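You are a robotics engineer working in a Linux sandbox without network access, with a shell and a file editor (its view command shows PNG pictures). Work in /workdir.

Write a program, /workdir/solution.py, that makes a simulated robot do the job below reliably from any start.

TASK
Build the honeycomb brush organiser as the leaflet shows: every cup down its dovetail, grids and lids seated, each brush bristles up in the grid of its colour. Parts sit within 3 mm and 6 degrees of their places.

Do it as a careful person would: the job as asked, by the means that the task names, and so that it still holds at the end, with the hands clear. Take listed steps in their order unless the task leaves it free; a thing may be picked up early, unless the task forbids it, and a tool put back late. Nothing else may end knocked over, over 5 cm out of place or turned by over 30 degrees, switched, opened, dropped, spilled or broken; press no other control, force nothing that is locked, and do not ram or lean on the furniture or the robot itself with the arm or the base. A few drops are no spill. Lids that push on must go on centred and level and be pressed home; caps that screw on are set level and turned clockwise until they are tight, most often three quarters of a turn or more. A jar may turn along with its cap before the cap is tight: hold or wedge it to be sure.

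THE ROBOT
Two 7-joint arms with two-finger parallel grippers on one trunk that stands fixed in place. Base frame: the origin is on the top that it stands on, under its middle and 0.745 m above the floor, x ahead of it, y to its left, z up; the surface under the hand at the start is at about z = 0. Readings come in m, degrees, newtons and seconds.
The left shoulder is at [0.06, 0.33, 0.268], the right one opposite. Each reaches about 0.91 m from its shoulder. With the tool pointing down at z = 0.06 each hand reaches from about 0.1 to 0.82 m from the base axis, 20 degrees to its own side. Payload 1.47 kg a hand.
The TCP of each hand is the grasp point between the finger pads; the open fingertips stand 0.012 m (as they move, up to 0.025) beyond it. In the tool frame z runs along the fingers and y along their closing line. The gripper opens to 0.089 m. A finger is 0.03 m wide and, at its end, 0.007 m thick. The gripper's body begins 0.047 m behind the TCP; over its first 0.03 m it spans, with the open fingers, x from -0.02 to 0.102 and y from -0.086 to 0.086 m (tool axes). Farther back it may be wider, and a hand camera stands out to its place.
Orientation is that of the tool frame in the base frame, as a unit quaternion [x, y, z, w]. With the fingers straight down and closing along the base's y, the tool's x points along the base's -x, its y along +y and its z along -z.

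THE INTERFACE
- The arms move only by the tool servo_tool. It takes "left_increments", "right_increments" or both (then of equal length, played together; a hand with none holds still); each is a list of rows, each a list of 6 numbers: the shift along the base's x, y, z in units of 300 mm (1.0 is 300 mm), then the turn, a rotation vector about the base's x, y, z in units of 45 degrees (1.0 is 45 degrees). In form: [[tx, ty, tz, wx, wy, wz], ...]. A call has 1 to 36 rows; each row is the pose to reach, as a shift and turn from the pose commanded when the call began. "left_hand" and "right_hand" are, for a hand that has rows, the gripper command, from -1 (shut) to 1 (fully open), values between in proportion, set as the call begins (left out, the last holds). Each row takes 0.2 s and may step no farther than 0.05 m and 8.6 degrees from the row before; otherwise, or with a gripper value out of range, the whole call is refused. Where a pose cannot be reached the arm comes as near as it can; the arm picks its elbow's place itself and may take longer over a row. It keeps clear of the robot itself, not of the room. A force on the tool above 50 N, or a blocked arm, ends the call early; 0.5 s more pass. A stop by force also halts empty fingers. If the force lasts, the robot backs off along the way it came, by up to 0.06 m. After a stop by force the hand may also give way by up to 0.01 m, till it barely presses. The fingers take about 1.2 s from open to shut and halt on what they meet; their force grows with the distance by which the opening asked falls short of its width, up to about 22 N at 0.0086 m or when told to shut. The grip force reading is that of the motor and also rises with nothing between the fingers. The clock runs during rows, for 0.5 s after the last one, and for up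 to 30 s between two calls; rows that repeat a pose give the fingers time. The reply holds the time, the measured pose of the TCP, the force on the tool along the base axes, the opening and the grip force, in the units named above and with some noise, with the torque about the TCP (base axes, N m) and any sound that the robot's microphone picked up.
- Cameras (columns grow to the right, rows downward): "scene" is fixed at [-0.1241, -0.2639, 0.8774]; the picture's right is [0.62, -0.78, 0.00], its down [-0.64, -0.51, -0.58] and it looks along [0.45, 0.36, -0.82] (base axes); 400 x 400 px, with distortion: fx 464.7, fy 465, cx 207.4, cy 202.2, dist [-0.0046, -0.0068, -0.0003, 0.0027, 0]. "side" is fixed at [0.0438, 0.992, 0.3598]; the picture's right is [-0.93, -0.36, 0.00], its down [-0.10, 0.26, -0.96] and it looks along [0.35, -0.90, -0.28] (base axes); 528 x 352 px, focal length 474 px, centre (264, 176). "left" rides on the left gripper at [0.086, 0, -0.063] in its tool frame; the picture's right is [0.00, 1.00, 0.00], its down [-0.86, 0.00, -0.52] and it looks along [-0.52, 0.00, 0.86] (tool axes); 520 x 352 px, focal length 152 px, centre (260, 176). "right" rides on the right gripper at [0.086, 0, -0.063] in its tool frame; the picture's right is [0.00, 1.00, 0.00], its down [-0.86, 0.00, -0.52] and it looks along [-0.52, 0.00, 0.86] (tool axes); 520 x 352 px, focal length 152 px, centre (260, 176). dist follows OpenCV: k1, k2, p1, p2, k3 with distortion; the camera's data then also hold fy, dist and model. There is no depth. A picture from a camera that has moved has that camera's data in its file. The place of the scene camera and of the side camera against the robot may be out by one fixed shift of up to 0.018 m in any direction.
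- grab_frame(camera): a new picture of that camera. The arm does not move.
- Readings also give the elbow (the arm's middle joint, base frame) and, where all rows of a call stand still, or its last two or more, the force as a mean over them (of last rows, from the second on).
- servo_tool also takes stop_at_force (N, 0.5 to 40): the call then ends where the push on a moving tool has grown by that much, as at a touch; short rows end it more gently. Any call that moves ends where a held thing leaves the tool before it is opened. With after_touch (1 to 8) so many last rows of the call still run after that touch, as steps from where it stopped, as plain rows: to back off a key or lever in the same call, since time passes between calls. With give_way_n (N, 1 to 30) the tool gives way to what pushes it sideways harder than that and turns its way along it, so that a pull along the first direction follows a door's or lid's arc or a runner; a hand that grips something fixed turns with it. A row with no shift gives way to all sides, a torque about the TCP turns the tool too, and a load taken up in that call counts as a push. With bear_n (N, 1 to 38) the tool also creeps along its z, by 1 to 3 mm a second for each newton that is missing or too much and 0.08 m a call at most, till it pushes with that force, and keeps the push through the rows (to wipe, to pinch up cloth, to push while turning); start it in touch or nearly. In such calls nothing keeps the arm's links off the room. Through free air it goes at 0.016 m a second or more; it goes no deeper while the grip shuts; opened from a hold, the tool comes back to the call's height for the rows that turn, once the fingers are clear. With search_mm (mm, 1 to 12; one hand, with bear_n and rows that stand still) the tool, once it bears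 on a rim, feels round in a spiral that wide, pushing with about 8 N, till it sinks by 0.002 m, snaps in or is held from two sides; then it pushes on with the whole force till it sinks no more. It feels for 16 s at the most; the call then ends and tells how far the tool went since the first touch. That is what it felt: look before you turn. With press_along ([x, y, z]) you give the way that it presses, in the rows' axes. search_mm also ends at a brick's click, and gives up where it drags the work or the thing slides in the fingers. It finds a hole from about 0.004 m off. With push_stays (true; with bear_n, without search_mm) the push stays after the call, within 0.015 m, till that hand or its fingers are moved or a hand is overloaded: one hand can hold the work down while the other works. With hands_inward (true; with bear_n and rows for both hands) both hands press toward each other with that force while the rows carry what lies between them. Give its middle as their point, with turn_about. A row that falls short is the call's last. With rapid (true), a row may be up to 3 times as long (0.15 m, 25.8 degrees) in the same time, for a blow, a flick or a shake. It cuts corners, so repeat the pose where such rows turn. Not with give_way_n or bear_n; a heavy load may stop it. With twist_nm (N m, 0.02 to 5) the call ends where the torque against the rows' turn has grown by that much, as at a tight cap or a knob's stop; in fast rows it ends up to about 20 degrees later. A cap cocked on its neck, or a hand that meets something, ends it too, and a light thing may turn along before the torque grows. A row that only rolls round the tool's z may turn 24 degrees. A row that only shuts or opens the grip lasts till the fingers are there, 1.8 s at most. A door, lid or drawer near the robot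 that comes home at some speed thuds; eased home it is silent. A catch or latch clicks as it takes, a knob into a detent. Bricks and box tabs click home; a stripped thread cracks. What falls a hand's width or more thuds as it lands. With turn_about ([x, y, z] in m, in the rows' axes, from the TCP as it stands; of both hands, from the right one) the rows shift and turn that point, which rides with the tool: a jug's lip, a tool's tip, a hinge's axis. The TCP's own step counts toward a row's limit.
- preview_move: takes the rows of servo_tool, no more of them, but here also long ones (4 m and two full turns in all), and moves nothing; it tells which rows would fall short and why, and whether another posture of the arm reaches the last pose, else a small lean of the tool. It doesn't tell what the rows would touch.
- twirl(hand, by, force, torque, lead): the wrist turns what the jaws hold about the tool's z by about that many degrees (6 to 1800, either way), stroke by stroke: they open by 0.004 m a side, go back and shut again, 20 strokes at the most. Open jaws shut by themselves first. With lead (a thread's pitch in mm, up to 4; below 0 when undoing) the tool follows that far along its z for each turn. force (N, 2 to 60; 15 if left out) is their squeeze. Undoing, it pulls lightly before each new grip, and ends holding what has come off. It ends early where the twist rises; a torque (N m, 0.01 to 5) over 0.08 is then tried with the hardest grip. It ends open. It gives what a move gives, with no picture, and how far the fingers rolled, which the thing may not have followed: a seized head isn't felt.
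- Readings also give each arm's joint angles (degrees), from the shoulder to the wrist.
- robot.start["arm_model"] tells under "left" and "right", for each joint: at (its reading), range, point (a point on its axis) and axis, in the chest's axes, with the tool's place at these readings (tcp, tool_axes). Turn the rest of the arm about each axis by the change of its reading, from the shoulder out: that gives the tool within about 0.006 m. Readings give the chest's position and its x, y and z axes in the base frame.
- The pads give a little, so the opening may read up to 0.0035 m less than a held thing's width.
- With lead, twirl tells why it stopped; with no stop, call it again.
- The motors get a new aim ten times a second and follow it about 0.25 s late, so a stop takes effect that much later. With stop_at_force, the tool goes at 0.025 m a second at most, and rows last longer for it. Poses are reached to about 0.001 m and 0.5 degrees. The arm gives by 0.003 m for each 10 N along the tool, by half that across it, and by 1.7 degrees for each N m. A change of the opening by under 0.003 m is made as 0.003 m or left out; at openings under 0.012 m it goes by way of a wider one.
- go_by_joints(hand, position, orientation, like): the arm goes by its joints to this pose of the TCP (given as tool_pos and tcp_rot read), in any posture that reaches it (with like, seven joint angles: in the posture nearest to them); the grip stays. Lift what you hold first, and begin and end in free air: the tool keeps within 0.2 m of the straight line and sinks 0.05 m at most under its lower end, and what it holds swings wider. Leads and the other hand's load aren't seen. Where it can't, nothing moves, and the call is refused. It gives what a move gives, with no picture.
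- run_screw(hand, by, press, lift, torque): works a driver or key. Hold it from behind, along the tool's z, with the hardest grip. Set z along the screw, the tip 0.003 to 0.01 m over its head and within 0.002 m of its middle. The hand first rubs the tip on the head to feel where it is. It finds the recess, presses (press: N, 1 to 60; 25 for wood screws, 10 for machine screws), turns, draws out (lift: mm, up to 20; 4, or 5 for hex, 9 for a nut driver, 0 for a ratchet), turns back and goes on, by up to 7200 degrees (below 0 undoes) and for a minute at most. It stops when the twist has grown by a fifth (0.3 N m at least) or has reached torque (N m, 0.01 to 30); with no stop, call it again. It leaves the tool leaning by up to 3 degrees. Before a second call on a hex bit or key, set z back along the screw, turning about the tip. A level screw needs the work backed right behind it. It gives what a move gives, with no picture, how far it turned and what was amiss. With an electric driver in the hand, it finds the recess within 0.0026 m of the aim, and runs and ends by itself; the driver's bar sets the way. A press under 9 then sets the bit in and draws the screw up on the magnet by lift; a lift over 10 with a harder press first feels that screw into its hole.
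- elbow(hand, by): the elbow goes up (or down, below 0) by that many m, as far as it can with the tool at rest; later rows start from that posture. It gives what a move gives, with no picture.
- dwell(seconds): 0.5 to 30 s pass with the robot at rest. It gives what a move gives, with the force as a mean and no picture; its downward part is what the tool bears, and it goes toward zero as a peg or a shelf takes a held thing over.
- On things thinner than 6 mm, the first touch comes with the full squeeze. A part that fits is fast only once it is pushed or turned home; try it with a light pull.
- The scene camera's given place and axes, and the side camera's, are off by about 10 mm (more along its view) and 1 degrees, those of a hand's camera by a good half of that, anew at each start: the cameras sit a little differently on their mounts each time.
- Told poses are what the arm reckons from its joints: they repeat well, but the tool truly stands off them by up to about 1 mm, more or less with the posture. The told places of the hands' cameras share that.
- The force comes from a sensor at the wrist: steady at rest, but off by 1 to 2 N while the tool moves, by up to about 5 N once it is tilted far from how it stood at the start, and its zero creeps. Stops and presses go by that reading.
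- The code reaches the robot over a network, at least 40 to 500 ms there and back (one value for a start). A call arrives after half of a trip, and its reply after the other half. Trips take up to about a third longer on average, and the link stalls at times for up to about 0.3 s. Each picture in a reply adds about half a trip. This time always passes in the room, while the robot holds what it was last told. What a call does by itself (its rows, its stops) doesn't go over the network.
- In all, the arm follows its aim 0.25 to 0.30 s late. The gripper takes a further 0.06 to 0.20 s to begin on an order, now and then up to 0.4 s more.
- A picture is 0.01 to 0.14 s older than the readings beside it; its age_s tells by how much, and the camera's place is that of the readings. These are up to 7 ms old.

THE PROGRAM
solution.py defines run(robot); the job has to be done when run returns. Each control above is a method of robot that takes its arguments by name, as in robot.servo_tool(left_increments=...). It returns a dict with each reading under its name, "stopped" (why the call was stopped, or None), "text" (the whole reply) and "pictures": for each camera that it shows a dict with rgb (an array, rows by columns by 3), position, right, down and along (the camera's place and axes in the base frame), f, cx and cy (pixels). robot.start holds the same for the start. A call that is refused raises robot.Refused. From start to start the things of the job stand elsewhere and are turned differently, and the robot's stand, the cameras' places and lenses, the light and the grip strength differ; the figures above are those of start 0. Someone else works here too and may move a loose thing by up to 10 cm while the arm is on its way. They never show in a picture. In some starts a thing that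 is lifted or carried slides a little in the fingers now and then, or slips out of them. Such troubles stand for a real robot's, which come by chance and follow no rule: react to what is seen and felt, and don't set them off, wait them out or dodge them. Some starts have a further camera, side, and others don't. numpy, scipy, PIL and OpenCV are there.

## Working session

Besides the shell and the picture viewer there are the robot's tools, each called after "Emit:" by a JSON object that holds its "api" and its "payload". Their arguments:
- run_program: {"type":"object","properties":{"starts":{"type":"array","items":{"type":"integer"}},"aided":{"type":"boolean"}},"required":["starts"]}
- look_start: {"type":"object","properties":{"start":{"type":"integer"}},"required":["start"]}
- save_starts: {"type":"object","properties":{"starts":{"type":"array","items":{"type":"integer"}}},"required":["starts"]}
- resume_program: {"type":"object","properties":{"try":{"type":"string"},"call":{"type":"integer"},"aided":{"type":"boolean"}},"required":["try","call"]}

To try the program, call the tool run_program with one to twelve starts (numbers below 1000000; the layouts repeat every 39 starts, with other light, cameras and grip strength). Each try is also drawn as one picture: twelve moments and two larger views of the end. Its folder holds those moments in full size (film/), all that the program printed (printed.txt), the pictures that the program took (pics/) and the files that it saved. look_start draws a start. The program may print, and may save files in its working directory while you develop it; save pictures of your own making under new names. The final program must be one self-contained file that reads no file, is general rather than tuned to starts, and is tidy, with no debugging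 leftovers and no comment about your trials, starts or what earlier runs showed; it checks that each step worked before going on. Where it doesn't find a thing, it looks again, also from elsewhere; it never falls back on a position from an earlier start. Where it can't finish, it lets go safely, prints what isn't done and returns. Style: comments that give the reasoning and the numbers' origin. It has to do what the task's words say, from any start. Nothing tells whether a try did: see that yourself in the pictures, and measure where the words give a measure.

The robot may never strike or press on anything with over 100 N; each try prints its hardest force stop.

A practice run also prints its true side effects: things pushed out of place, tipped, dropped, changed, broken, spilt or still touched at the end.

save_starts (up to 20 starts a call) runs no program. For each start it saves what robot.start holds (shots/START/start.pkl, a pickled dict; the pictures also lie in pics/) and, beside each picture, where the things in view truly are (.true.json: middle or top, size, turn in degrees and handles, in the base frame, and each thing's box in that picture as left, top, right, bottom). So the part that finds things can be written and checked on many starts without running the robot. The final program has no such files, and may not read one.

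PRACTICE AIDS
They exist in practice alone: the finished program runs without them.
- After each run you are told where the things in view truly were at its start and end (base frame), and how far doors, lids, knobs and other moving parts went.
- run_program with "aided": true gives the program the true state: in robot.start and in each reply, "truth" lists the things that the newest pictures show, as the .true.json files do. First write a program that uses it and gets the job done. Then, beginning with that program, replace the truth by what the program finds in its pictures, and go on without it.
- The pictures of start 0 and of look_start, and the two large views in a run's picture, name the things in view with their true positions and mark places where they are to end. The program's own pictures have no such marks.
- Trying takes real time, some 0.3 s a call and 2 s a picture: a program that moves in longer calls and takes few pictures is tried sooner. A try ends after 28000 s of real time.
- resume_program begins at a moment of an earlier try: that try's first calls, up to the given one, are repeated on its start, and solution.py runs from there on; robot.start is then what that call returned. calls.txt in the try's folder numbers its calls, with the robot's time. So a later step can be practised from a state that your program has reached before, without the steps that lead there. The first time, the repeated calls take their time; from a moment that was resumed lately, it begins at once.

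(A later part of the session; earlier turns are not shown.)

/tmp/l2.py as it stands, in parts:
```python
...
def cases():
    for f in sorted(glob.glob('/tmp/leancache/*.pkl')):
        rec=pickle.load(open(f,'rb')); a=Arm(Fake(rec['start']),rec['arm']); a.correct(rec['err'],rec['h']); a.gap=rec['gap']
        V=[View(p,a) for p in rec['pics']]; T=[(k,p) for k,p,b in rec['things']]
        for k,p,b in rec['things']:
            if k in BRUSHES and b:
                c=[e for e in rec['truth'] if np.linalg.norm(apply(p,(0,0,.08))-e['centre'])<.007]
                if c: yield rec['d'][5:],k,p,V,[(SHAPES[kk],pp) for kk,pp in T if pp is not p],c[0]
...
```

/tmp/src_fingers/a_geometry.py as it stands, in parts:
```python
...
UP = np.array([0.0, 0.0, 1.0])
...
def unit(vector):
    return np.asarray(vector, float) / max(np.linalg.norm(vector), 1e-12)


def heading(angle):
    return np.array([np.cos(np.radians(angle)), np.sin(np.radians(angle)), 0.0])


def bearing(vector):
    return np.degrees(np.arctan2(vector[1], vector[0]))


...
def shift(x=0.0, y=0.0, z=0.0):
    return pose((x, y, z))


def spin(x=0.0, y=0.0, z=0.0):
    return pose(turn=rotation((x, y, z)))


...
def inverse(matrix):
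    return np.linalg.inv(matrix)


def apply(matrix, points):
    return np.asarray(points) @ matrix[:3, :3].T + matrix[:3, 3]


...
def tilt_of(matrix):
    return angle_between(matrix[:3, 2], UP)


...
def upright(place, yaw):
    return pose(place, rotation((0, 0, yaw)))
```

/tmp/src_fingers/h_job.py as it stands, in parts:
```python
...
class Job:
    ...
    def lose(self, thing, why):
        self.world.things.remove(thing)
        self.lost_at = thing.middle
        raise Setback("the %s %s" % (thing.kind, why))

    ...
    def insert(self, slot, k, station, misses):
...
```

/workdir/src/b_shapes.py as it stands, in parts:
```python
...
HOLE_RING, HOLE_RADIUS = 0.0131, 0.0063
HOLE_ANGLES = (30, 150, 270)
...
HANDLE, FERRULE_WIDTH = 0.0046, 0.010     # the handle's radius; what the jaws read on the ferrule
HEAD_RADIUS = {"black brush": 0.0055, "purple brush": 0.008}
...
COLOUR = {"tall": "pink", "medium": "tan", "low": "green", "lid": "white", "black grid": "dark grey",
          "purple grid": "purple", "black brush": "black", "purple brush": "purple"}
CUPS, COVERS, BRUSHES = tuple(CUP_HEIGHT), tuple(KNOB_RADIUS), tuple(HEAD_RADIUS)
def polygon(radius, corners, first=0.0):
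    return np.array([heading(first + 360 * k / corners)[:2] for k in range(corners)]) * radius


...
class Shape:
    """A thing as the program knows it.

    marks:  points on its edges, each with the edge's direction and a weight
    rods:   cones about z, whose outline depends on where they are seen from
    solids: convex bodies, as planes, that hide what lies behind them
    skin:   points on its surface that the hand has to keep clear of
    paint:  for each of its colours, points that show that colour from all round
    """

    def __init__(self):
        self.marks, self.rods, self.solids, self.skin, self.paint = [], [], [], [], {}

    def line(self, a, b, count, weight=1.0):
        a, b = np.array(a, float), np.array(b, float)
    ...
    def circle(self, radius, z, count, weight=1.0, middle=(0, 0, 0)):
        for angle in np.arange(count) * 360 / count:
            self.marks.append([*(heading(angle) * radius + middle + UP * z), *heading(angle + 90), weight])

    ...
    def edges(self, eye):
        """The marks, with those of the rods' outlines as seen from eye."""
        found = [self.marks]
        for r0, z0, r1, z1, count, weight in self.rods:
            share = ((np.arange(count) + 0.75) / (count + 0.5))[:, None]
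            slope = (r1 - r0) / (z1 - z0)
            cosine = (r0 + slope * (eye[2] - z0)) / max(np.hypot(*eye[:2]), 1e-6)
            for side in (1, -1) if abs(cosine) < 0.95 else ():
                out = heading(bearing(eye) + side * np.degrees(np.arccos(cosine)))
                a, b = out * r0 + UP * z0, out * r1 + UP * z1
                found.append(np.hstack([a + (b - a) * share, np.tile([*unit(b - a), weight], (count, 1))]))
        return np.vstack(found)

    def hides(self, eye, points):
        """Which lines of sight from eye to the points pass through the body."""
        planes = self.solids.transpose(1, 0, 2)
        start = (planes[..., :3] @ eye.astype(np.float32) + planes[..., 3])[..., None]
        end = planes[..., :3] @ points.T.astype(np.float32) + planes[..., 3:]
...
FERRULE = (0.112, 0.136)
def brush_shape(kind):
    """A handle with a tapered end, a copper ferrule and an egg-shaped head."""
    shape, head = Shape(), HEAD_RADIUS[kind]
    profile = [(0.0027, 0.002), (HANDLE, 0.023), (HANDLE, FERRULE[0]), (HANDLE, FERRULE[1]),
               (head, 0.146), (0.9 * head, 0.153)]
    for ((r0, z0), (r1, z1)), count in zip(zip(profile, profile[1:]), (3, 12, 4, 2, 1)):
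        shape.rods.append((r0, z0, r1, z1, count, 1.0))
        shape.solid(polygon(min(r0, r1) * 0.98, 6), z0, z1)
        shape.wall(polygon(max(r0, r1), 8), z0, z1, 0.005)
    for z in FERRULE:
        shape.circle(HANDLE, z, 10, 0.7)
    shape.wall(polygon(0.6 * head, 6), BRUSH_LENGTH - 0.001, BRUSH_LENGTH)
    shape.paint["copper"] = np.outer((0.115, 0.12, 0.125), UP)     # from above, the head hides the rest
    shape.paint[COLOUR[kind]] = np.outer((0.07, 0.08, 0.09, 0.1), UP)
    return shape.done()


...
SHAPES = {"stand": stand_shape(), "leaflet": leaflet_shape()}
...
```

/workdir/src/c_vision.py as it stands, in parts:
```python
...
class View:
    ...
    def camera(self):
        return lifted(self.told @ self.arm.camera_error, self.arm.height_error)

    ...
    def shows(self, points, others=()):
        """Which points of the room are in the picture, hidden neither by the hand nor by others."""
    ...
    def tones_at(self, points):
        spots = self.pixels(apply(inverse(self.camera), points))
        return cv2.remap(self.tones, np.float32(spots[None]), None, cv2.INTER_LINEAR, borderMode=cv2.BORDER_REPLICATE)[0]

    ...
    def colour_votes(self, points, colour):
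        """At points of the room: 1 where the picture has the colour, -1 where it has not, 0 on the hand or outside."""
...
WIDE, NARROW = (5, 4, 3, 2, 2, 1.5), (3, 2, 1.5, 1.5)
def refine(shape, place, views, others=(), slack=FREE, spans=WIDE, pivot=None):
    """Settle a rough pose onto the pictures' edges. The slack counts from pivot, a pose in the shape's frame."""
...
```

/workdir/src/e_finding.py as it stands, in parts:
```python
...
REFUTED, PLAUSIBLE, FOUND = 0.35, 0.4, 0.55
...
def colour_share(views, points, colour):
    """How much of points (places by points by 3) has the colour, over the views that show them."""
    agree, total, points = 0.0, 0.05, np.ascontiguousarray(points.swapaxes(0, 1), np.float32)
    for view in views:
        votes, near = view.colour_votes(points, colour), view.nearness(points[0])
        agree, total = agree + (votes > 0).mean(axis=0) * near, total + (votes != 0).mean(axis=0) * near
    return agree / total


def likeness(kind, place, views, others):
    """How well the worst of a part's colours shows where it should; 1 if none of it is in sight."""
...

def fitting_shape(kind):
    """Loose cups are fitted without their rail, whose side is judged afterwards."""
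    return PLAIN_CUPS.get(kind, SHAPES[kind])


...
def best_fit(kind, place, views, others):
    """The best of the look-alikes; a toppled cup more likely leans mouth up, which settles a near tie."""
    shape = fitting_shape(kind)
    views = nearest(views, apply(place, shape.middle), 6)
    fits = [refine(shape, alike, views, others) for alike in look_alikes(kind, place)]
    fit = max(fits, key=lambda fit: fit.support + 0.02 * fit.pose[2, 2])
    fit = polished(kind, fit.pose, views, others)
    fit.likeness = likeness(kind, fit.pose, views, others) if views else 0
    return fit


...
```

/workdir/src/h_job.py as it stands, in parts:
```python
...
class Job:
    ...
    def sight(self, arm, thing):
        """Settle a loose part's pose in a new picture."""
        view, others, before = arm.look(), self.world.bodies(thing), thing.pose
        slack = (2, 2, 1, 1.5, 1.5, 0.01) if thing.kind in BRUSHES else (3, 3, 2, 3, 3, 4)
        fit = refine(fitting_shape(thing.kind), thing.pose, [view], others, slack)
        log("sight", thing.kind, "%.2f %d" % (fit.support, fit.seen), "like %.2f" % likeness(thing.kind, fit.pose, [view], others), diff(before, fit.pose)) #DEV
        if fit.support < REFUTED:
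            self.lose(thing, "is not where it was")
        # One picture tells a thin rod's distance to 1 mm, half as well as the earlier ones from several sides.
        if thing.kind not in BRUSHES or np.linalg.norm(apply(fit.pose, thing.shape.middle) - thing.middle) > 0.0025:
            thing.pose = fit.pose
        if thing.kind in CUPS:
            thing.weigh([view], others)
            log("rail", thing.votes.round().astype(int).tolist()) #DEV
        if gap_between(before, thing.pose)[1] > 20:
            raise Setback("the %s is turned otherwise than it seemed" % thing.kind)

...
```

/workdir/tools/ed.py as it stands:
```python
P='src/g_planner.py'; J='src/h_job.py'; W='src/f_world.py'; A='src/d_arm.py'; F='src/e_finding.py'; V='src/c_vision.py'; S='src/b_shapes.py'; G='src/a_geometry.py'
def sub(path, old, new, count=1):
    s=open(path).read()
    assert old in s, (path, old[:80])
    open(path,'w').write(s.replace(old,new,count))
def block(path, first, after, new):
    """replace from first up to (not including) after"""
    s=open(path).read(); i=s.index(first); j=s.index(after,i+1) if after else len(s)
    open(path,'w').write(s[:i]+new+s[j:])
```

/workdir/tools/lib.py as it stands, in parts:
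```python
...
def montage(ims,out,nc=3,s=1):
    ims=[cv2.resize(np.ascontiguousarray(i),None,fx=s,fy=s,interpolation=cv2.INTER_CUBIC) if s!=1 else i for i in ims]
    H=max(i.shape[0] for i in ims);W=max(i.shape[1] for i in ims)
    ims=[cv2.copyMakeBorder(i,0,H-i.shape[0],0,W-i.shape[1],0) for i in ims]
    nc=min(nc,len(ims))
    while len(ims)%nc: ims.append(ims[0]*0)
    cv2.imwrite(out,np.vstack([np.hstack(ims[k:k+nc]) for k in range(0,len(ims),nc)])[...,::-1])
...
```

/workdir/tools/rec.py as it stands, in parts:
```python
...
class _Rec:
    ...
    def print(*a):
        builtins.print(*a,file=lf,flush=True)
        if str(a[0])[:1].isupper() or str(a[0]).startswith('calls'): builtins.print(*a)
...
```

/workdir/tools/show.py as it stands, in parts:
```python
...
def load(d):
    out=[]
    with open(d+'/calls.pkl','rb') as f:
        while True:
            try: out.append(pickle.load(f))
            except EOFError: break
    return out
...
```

View /tmp/l3.png

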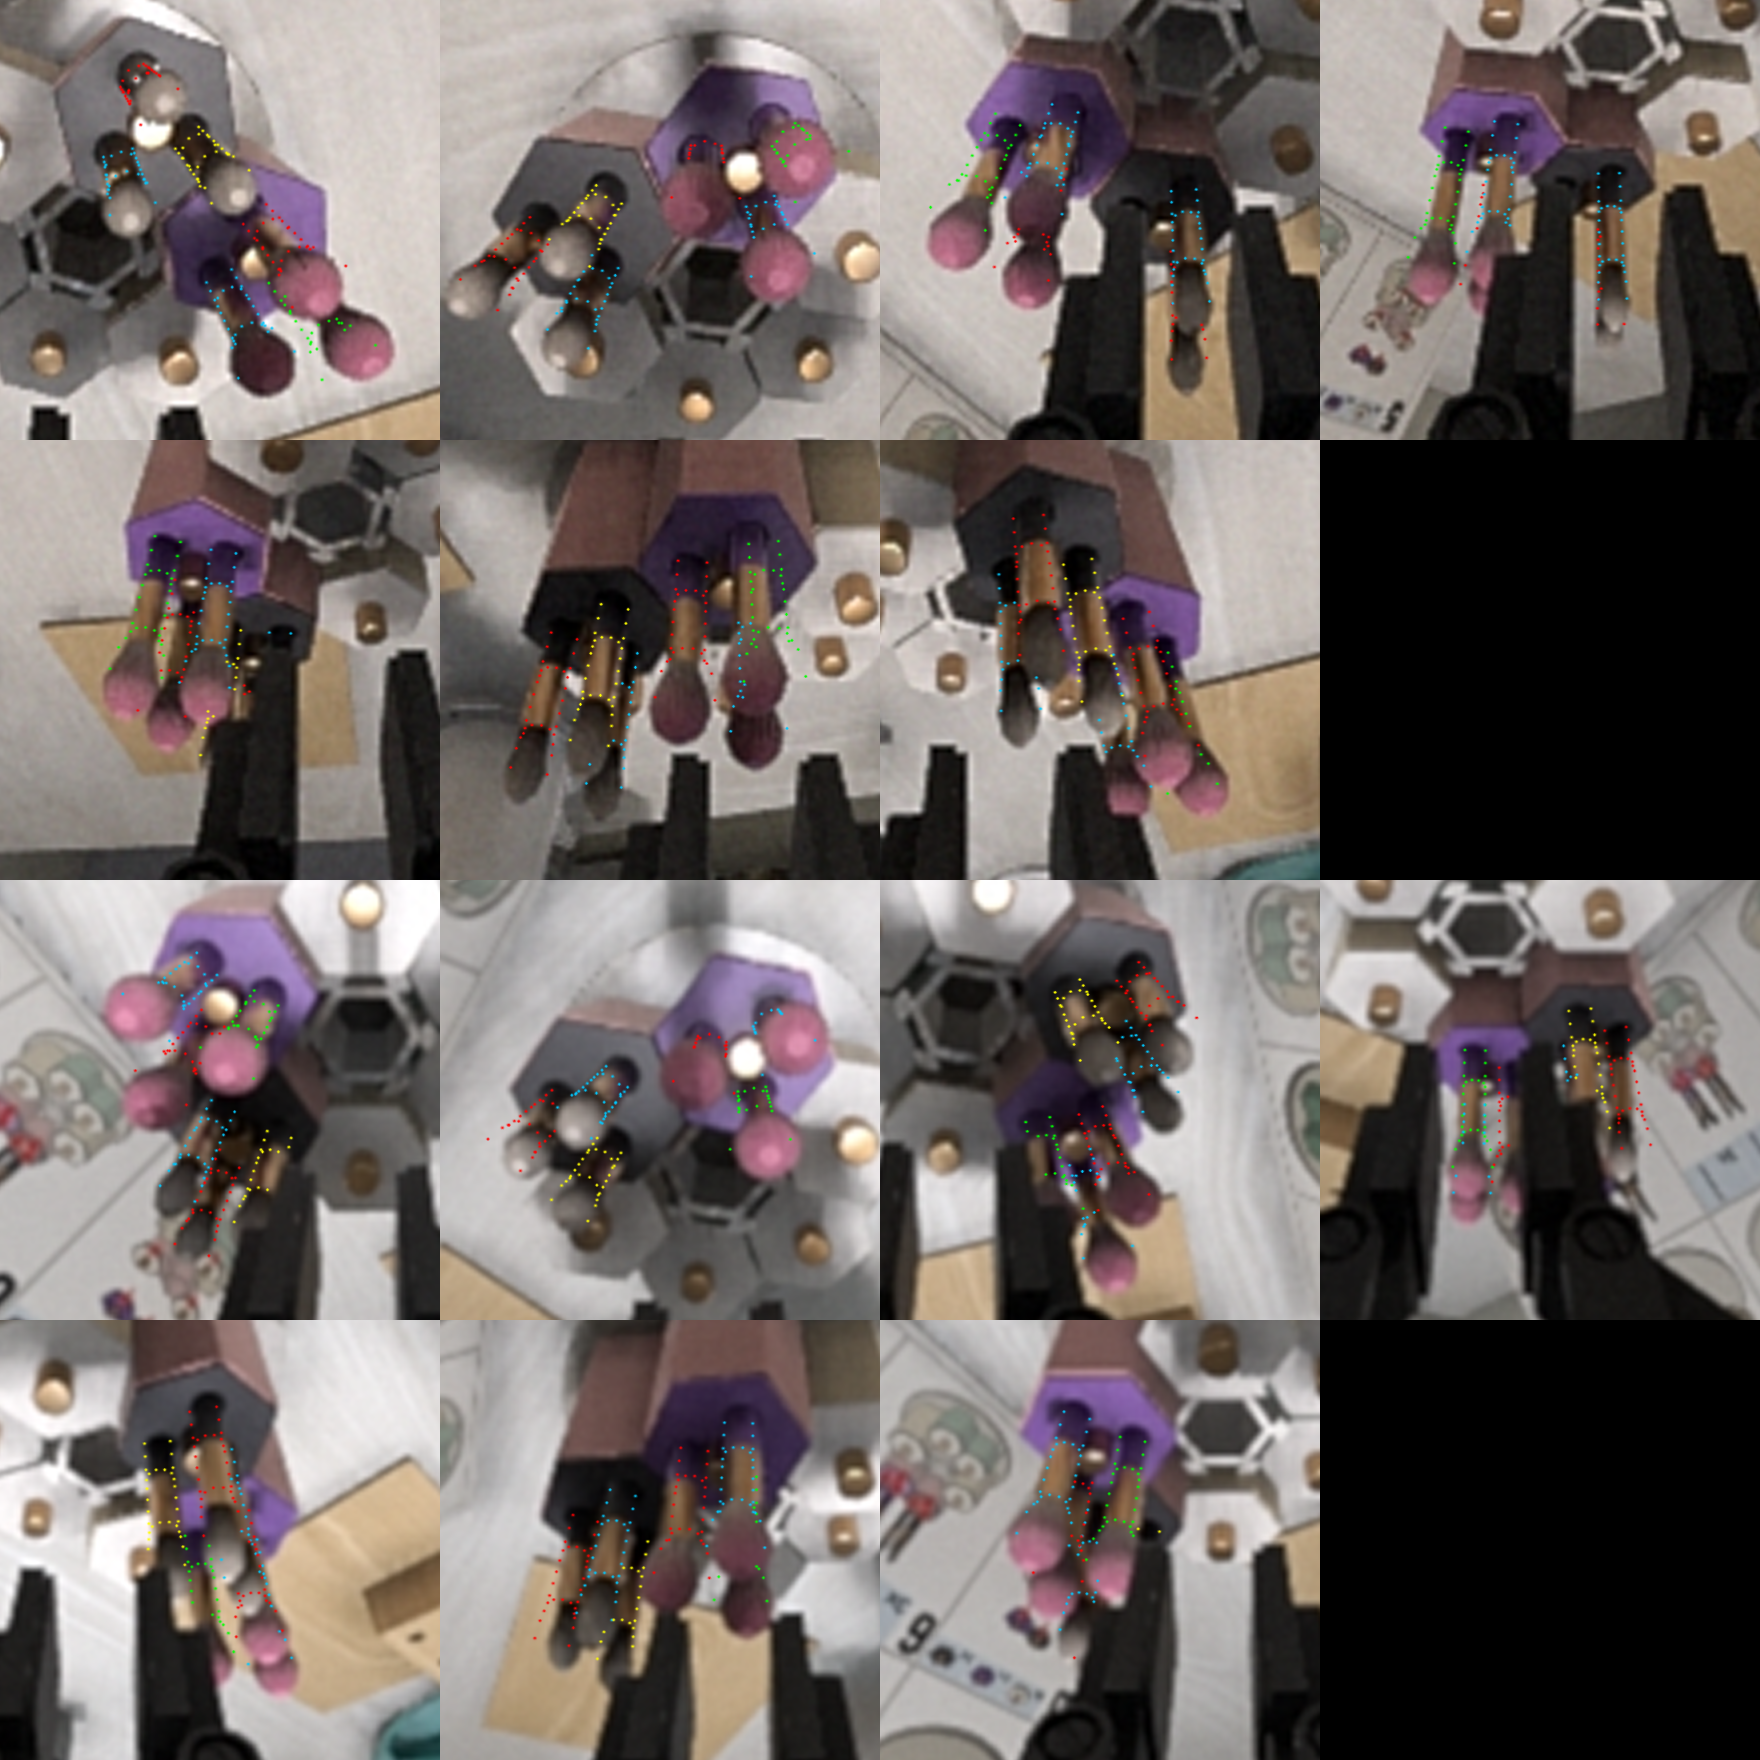

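```bash
cd /workdir && cat > /tmp/l4.py <<'EOF'
import sys; sys.path.insert(0,'/tmp')
from l2 import *
# mean picture of a head, seen from each elevation, for upright brushes at their true places
acc={}
for d,k,p,V,others,e in cases():
    if e['tilt']>0 or not d.startswith(('023','024','035')): continue
    c=np.array(e['centre'])+UP*.07
    for v in V:
        ray=unit(c-v.camera[:3,3]); el=np.degrees(np.arcsin(-ray[2])); b=int(np.digitize(el,[40,55,70]))
        if not v.shows((c+UP*.009)[None],others)[0]: continue
        side=unit(np.cross(ray,UP)); up=np.cross(side,ray)
        g=np.linspace(-.02,.02,81); P=c+g[None,:,None]*side-g[:,None,None]*up
        T=v.tones_at(P.reshape(-1,3)).reshape(81,81,3)
        G=np.sqrt(sum((np.gradient(T,axis=a)**2).sum(2) for a in(0,1))); acc.setdefault((k,b),[]).append((T,G,el))
ims=[]
for k in BRUSHES:
    for w in(0,1):
        for b in range(4):
            L=acc.get((k,b),[])
            if not L: ims.append(np.zeros((324,324,3),np.uint8)); continue
            if not w: print(k,b,len(L),np.mean([l[2] for l in L]))
            m=np.mean([l[w] for l in L],0); im=(m/16)**2 if not w else np.dstack([m/m.max()*255]*3)
            im=cv2.resize(np.uint8(np.clip(im,0,255)),None,fx=4,fy=4,interpolation=cv2.INTER_CUBIC)
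            cv2.circle(im,(162,162),int(HEAD_RADIUS[k]*8000),(0,255,0),1); ims.append(im)
montage(ims,'/tmp/l4.png',4)
EOF
./py /tmp/l4.py
```

```text
black brush 0 51 30.379817363115357
black brush 1 14 45.60675888865398
black brush 2 17 64.3938648235931
black brush 3 14 74.98508083761101
purple brush 0 41 31.391318070350867
purple brush 1 31 47.728469120839186
purple brush 2 25 60.719565387348126
purple brush 3 11 74.51378853280569
```

View /tmp/l4.png

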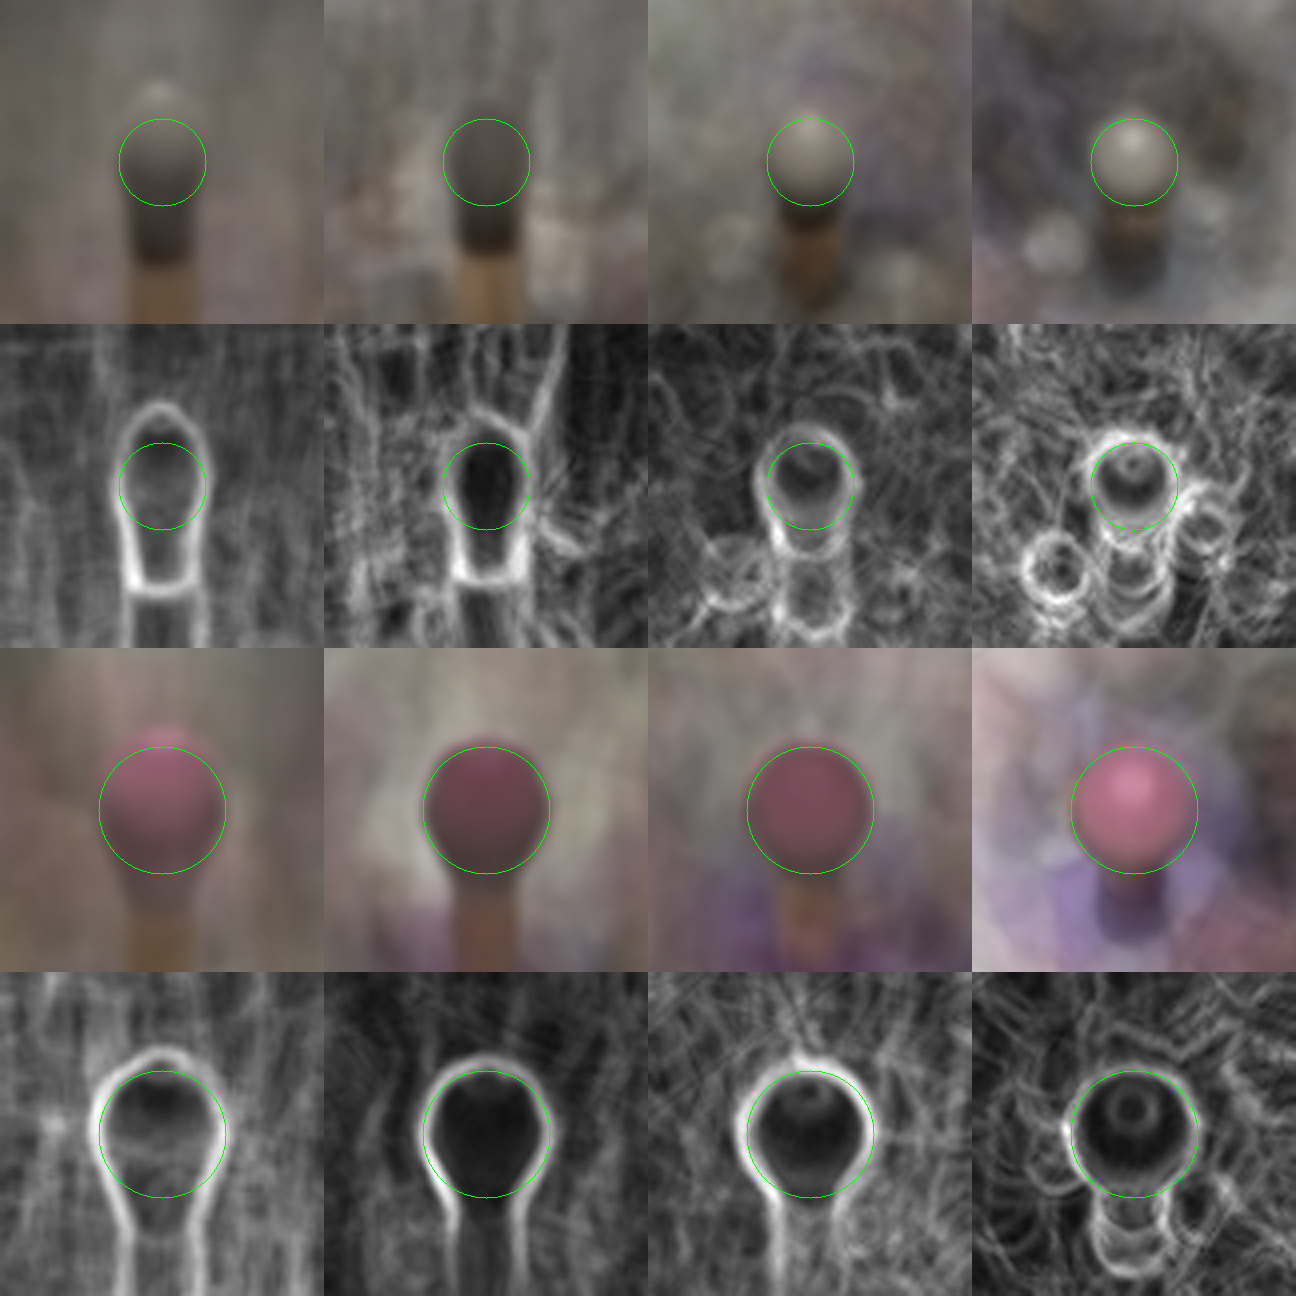

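```bash
cd /workdir && ./py - <<'EOF'
from ed import *
sub(S,'''    rods:   cones about z, whose outline depends on where they are seen from
''','''    rods:   cones about z, whose outline depends on where they are seen from
    domes:  the same for the upper halves of ellipsoids
''')
sub(S,'self.marks, self.rods, self.solids, self.skin, self.paint = [], [], [], [], {}','self.marks, self.rods, self.domes, self.solids, self.skin, self.paint = [], [], [], [], [], {}')
sub(S,'''        """The marks, with those of the rods' outlines as seen from eye."""''','''        """The marks, with those of the rods' and domes' outlines as seen from eye."""''')
sub(S,'''                found.append(np.hstack([a + (b - a) * share, np.tile([*unit(b - a), weight], (count, 1))]))
''','''                found.append(np.hstack([a + (b - a) * share, np.tile([*unit(b - a), weight], (count, 1))]))
        for radii, z, count in self.domes:      # scaled to a ball, a dome has a great circle for its outline
            aside = heading(bearing(eye) + 90)
            over, angles = np.cross(unit((eye - UP * z) / radii), aside), np.linspace(0, np.pi, count)[:, None]
            points, along = ((np.cos(a) * aside + np.sin(a) * over) * radii for a in (angles, angles + np.pi / 2))
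            found.append(np.column_stack([points + UP * z, along / np.linalg.norm(along, axis=1)[:, None], np.ones(count)]))
''')
sub(S,'''    for z in FERRULE:
        shape.circle(HANDLE, z, 10, 0.7)
''','''    for z in FERRULE:
        shape.circle(HANDLE, z, 10, 0.7)
    shape.domes.append((np.array([head + 0.0005, head + 0.0005, 0.010]), 0.151, 9))
''')
EOF
cat > /tmp/l5.py <<'EOF'
import sys; sys.path.insert(0,'/tmp')
from l2 import *
import time
rows=[]; grids={}
for d,k,p,V,others,e in cases():
    t0=time.time(); S=SHAPES[k]; piv=shift(z=.088); G=SHAPES[k.replace('brush','grid')]
    if (d,k) not in grids:
        g=[q for s,q in others if s is G][0]; oo=[(s,q) for s,q in others if s is not G]
        grids[d,k]=max((refine(G,g@shift(*a),V,oo,(1,1,.01,.01,.01,1.5),NARROW) for a in [(0,0),*polygon(.002,4)]),key=lambda f:f.support).pose
    holes=[apply(grids[d,k],heading(h)*HOLE_RING) for h in HOLE_ANGLES]; h=min(holes,key=lambda h:np.linalg.norm(h[:2]-p[:2,3]))
    up=upright(h*(1,1,0)+UP*.1035,0)
    fits=[refine(S,up@spin(*lean)@inverse(piv),V,others,(1,1,.01,2,2,.01),NARROW,piv) for lean in [(0,0),*polygon(3.5,6),*polygon(7,12)]]
    fits=[f for f in fits if np.linalg.norm(apply(f.pose,UP*.088)-up[:3,3])<.0028] or fits[:1]
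    f=max(fits,key=lambda f:f.support); near=max([f for f in fits if tilt_of(f.pose)<3]+fits[:1],key=lambda f:f.support)
    rows.append((e['tilt'],tilt_of(f.pose),f.support,near.support,f.seen,np.linalg.norm(apply(f.pose,UP*.08)[:2]-e['centre'][:2])*1000,time.time()-t0))
    if e['tilt']>=3 or tilt_of(f.pose)>3: print(d,k,'true',e['tilt'],'found %.1f  %.2f vs upright %.2f seen %d  off %.1f %.1fs'%rows[-1][1:],flush=True)
R=np.array(rows); print(len(R),'err std',(R[:,1]-R[:,0]).std(),'mean',(R[:,1]-R[:,0]).mean(),'off',R[:,5].mean(),R[:,5].max(),'support',np.percentile(R[:,2],[0,5,50]))
EOF
time ./py /tmp/l5.py
```

```text
020_start2 purple brush true 5 found 7.0  0.61 vs upright 0.45 seen 145  off 0.8 0.7s
020_start9 black brush true 4 found 3.4  0.59 vs upright 0.48 seen 153  off 0.5 0.8s
020_start9 black brush true 5 found 4.6  0.60 vs upright 0.47 seen 156  off 1.0 0.5s
021_start11 black brush true 3 found 2.5  0.58 vs upright 0.58 seen 158  off 1.0 0.5s
022_start16 black brush true 2 found 3.7  0.59 vs upright 0.56 seen 153  off 1.6 0.5s
022_start32 black brush true 6 found 6.4  0.45 vs upright 0.42 seen 184  off 0.9 0.6s
022_start32 purple brush true 5 found 6.0  0.50 vs upright 0.40 seen 174  off 0.1 0.5s
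022_start9 black brush true 2 found 3.2  0.62 vs upright 0.62 seen 127  off 1.6 0.7s
022_start9 purple brush true 2 found 3.3  0.58 vs upright 0.55 seen 148  off 1.4 0.6s
023_start25 black brush true 3 found 3.1  0.51 vs upright 0.51 seen 124  off 0.8 0.5s
023_start32 purple brush true 2 found 4.0  0.51 vs upright 0.42 seen 133  off 1.0 0.7s
024_start10 purple brush true 8 found 6.4  0.61 vs upright 0.41 seen 162  off 0.6 0.7s
024_start10 purple brush true 6 found 7.0  0.62 vs upright 0.36 seen 166  off 0.0 0.5s
035_start477127 black brush true 6 found 7.2  0.56 vs upright 0.34 seen 158  off 0.5 0.8s
035_start477127 black brush true 1 found 3.5  0.49 vs upright 0.48 seen 127  off 1.7 0.6s
035_start48 purple brush true 3 found 2.7  0.64 vs upright 0.64 seen 133  off 0.2 0.7s
035_start76313 black brush true 0 found 3.5  0.58 vs upright 0.56 seen 69  off 2.2 0.4s
035_start76313 purple brush true 2 found 3.4  0.57 vs upright 0.56 seen 92  off 0.1 0.4s
158 err std 0.7574936726322832 mean 0.6275843311403149 off 0.8574417198375919 2.548924742142642 support [0.453 0.488 0.595]
real	1m35.533s
user	1m35.234s
sys	0m0.259s
```

```bash
cd /workdir && ./py - <<'EOF'
from ed import *
# colour check
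sub(F,'''def fitting_shape(kind):''','''def has_other_colour(kind, place, views, others):
    """Whether a brush's handle shows more of the other brushes' colour than of its own."""
    lead = 0
    for view in views if kind in BRUSHES else ():
        points = apply(place, SHAPES[kind].paint[COLOUR[kind]])
        purple, dark = ((view.colour_votes(points, colour) > 0) & view.shows(points, others) for colour in ("purple", "black"))
        lead += purple.sum() - (dark & ~purple).sum()       # in shade, purple is as dark as black
    return lead > 0 if kind == "black brush" else lead < 0


def fitting_shape(kind):''')
sub(F,'''    fit.likeness = likeness(kind, fit.pose, views, others) if views else 0
''','''    fit.likeness = 0
    if views and not has_other_colour(kind, fit.pose, views, others):
        fit.likeness = likeness(kind, fit.pose, views, others)
''')
sub(J,'''        if fit.support < REFUTED:
            self.lose(thing, "is not where it was")
        # One picture''','''        if fit.support < REFUTED or has_other_colour(thing.kind, fit.pose, [view], others):
            self.lose(thing, "is not where it was")
        # One picture''')
# no pictures
sub(F,'''    agree, total, points = 0.0, 0.05, np.ascontiguousarray(points.swapaxes(0, 1), np.float32)''','''    agree, total, points = np.zeros(len(points)), 0.05, np.ascontiguousarray(points.swapaxes(0, 1), np.float32)''')
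EOF
cat > /tmp/l6.py <<'EOF'
import sys; sys.path.insert(0,'/tmp')
from l2 import *
import time
rows=[]; grids={}; out=[]
for d,k,p,V,others,e in cases():
    S=SHAPES[k]; piv=shift(z=.088); G=SHAPES[k.replace('brush','grid')]
    g=[q for s,q in others if s is G][0]; oo=[(s,q) for s,q in others if s is not G]
    if (d,k) not in grids:
        grids[d,k]=max((refine(G,g@shift(*a),V,oo,(1,1,.01,.01,.01,1.5),NARROW) for a in [(0,0),*polygon(.002,4)]),key=lambda f:f.support).pose
    r=[]
    for gp in(grids[d,k],g):
        holes=[apply(gp,heading(h)*HOLE_RING) for h in HOLE_ANGLES]; h=min(holes,key=lambda h:np.linalg.norm(h[:2]-p[:2,3]))
        up=upright(h*(1,1,0)+UP*.103,0)
        fits=[refine(S,up@spin(*lean)@inverse(piv),V,others,(1,1,.01,2,2,.01),NARROW,piv) for lean in [(0,0),*polygon(3.5,6),*polygon(7,12)]]
        r.append([(f.support,tilt_of(f.pose),np.linalg.norm(apply(f.pose,UP*.08)-apply(up,-UP*.008)),f.seen) for f in fits])
    out.append((d,k,e['tilt'],np.array(r)))
pickle.dump(out,open('/tmp/l6.pkl','wb'))
EOF
time ./py /tmp/l6.py; cat > /tmp/l7.py <<'EOF'
import pickle,numpy as np
out=pickle.load(open('/tmp/l6.pkl','rb'))
for g in(0,1):
  for n in(7,19):
    for pen,tp in((0,0),(15,0),(15,.005),(30,0)):
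        R=[]
        for d,k,t,r in out:
            f=r[g][:n]; f=f[f[:,2]<.004] if (f[:,2]<.004).any() else f[:1]
            b=f[(f[:,0]-pen*f[:,2]-tp*f[:,1]).argmax()]; R.append((t,b[1],b[0]))
        R=np.array(R); print('grid refit' if not g else 'grid as known',n,pen,tp,'false max',np.sort(R[R[:,0]<=3,1])[-4:].round(1),'true',R[R[:,0]>=4,:2].round(1).tolist(),'std %.2f'%(R[:,1]-R[:,0]).std())
EOF
./py /tmp/l7.py
```

```text
grid refit 7 0 0 false max [3.6 3.6 3.7 4.4] true [[5.0, 4.5], [4.0, 3.3], [5.0, 4.5], [6.0, 3.4], [5.0, 4.4], [8.0, 4.0], [6.0, 4.8], [6.0, 3.7]] std 0.94
grid refit 7 15 0 false max [3.2 3.5 3.6 3.6] true [[5.0, 4.5], [4.0, 3.3], [5.0, 4.5], [6.0, 3.4], [5.0, 4.4], [8.0, 4.0], [6.0, 4.8], [6.0, 3.7]] std 0.87
grid refit 7 15 0.005 false max [3.2 3.2 3.5 3.6] true [[5.0, 4.5], [4.0, 3.3], [5.0, 4.5], [6.0, 3.4], [5.0, 4.4], [8.0, 4.0], [6.0, 4.8], [6.0, 3.7]] std 0.82
grid refit 7 30 0 false max [3.5 3.6 3.6 3.8] true [[5.0, 4.5], [4.0, 3.3], [5.0, 4.5], [6.0, 3.4], [5.0, 4.4], [8.0, 4.0], [6.0, 4.8], [6.0, 3.7]] std 0.88
grid refit 19 0 0 false max [3.6 3.7 4.4 5.1] true [[5.0, 6.7], [4.0, 3.3], [5.0, 4.5], [6.0, 6.9], [5.0, 4.4], [8.0, 6.6], [6.0, 7.1], [6.0, 7.2]] std 0.83
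grid refit 19 15 0 false max [3.2 3.5 3.6 3.6] true [[5.0, 6.7], [4.0, 3.3], [5.0, 4.5], [6.0, 6.9], [5.0, 4.4], [8.0, 6.6], [6.0, 7.1], [6.0, 7.2]] std 0.74
grid refit 19 15 0.005 false max [3.2 3.2 3.5 3.6] true [[5.0, 6.7], [4.0, 3.3], [5.0, 4.5], [6.0, 6.9], [5.0, 4.4], [8.0, 6.6], [6.0, 7.1], [6.0, 7.2]] std 0.68
grid refit 19 30 0 false max [3.5 3.6 3.6 3.8] true [[5.0, 6.7], [4.0, 3.3], [5.0, 4.5], [6.0, 6.9], [5.0, 4.4], [8.0, 6.6], [6.0, 7.1], [6.0, 7.2]] std 0.74
grid as known 7 0 0 false max [3.3 3.6 3.6 3.9] true [[5.0, 4.3], [4.0, 3.3], [5.0, 4.5], [6.0, 4.1], [5.0, 4.6], [8.0, 4.2], [6.0, 4.6], [6.0, 4.1]] std 0.95
grid as known 7 15 0 false max [3.3 3.6 3.6 3.9] true [[5.0, 4.3], [4.0, 3.3], [5.0, 4.5], [6.0, 4.1], [5.0, 4.6], [8.0, 4.2], [6.0, 4.6], [6.0, 4.1]] std 0.95
grid as known 7 15 0.005 false max [3.3 3.6 3.6 3.9] true [[5.0, 4.3], [4.0, 3.3], [5.0, 4.5], [6.0, 4.1], [5.0, 4.6], [8.0, 0.7], [6.0, 4.6], [6.0, 4.1]] std 1.02
grid as known 7 30 0 false max [3.3 3.6 3.6 3.9] true [[5.0, 4.3], [4.0, 3.3], [5.0, 4.5], [6.0, 4.1], [5.0, 4.6], [8.0, 4.2], [6.0, 4.6], [6.0, 4.1]] std 0.95
grid as known 19 0 0 false max [3.3 3.6 3.6 3.9] true [[5.0, 6.5], [4.0, 3.3], [5.0, 4.5], [6.0, 5.6], [5.0, 5.3], [8.0, 6.4], [6.0, 7.2], [6.0, 7.6]] std 0.84
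grid as known 19 15 0 false max [3.3 3.6 3.6 3.9] true [[5.0, 6.5], [4.0, 3.3], [5.0, 4.5], [6.0, 5.6], [5.0, 5.3], [8.0, 6.4], [6.0, 7.2], [6.0, 7.6]] std 0.85
grid as known 19 15 0.005 false max [3.3 3.6 3.6 3.9] true [[5.0, 6.5], [4.0, 3.3], [5.0, 4.5], [6.0, 5.6], [5.0, 5.3], [8.0, 6.4], [6.0, 7.2], [6.0, 7.6]] std 0.78
grid as known 19 30 0 false max [3.3 3.6 3.6 3.9] true [[5.0, 6.5], [4.0, 3.3], [5.0, 4.5], [6.0, 5.6], [5.0, 5.3], [8.0, 6.4], [6.0, 7.2], [6.0, 7.6]] std 0.85
real	3m3.160s
user	3m2.788s
sys	0m0.312s
```

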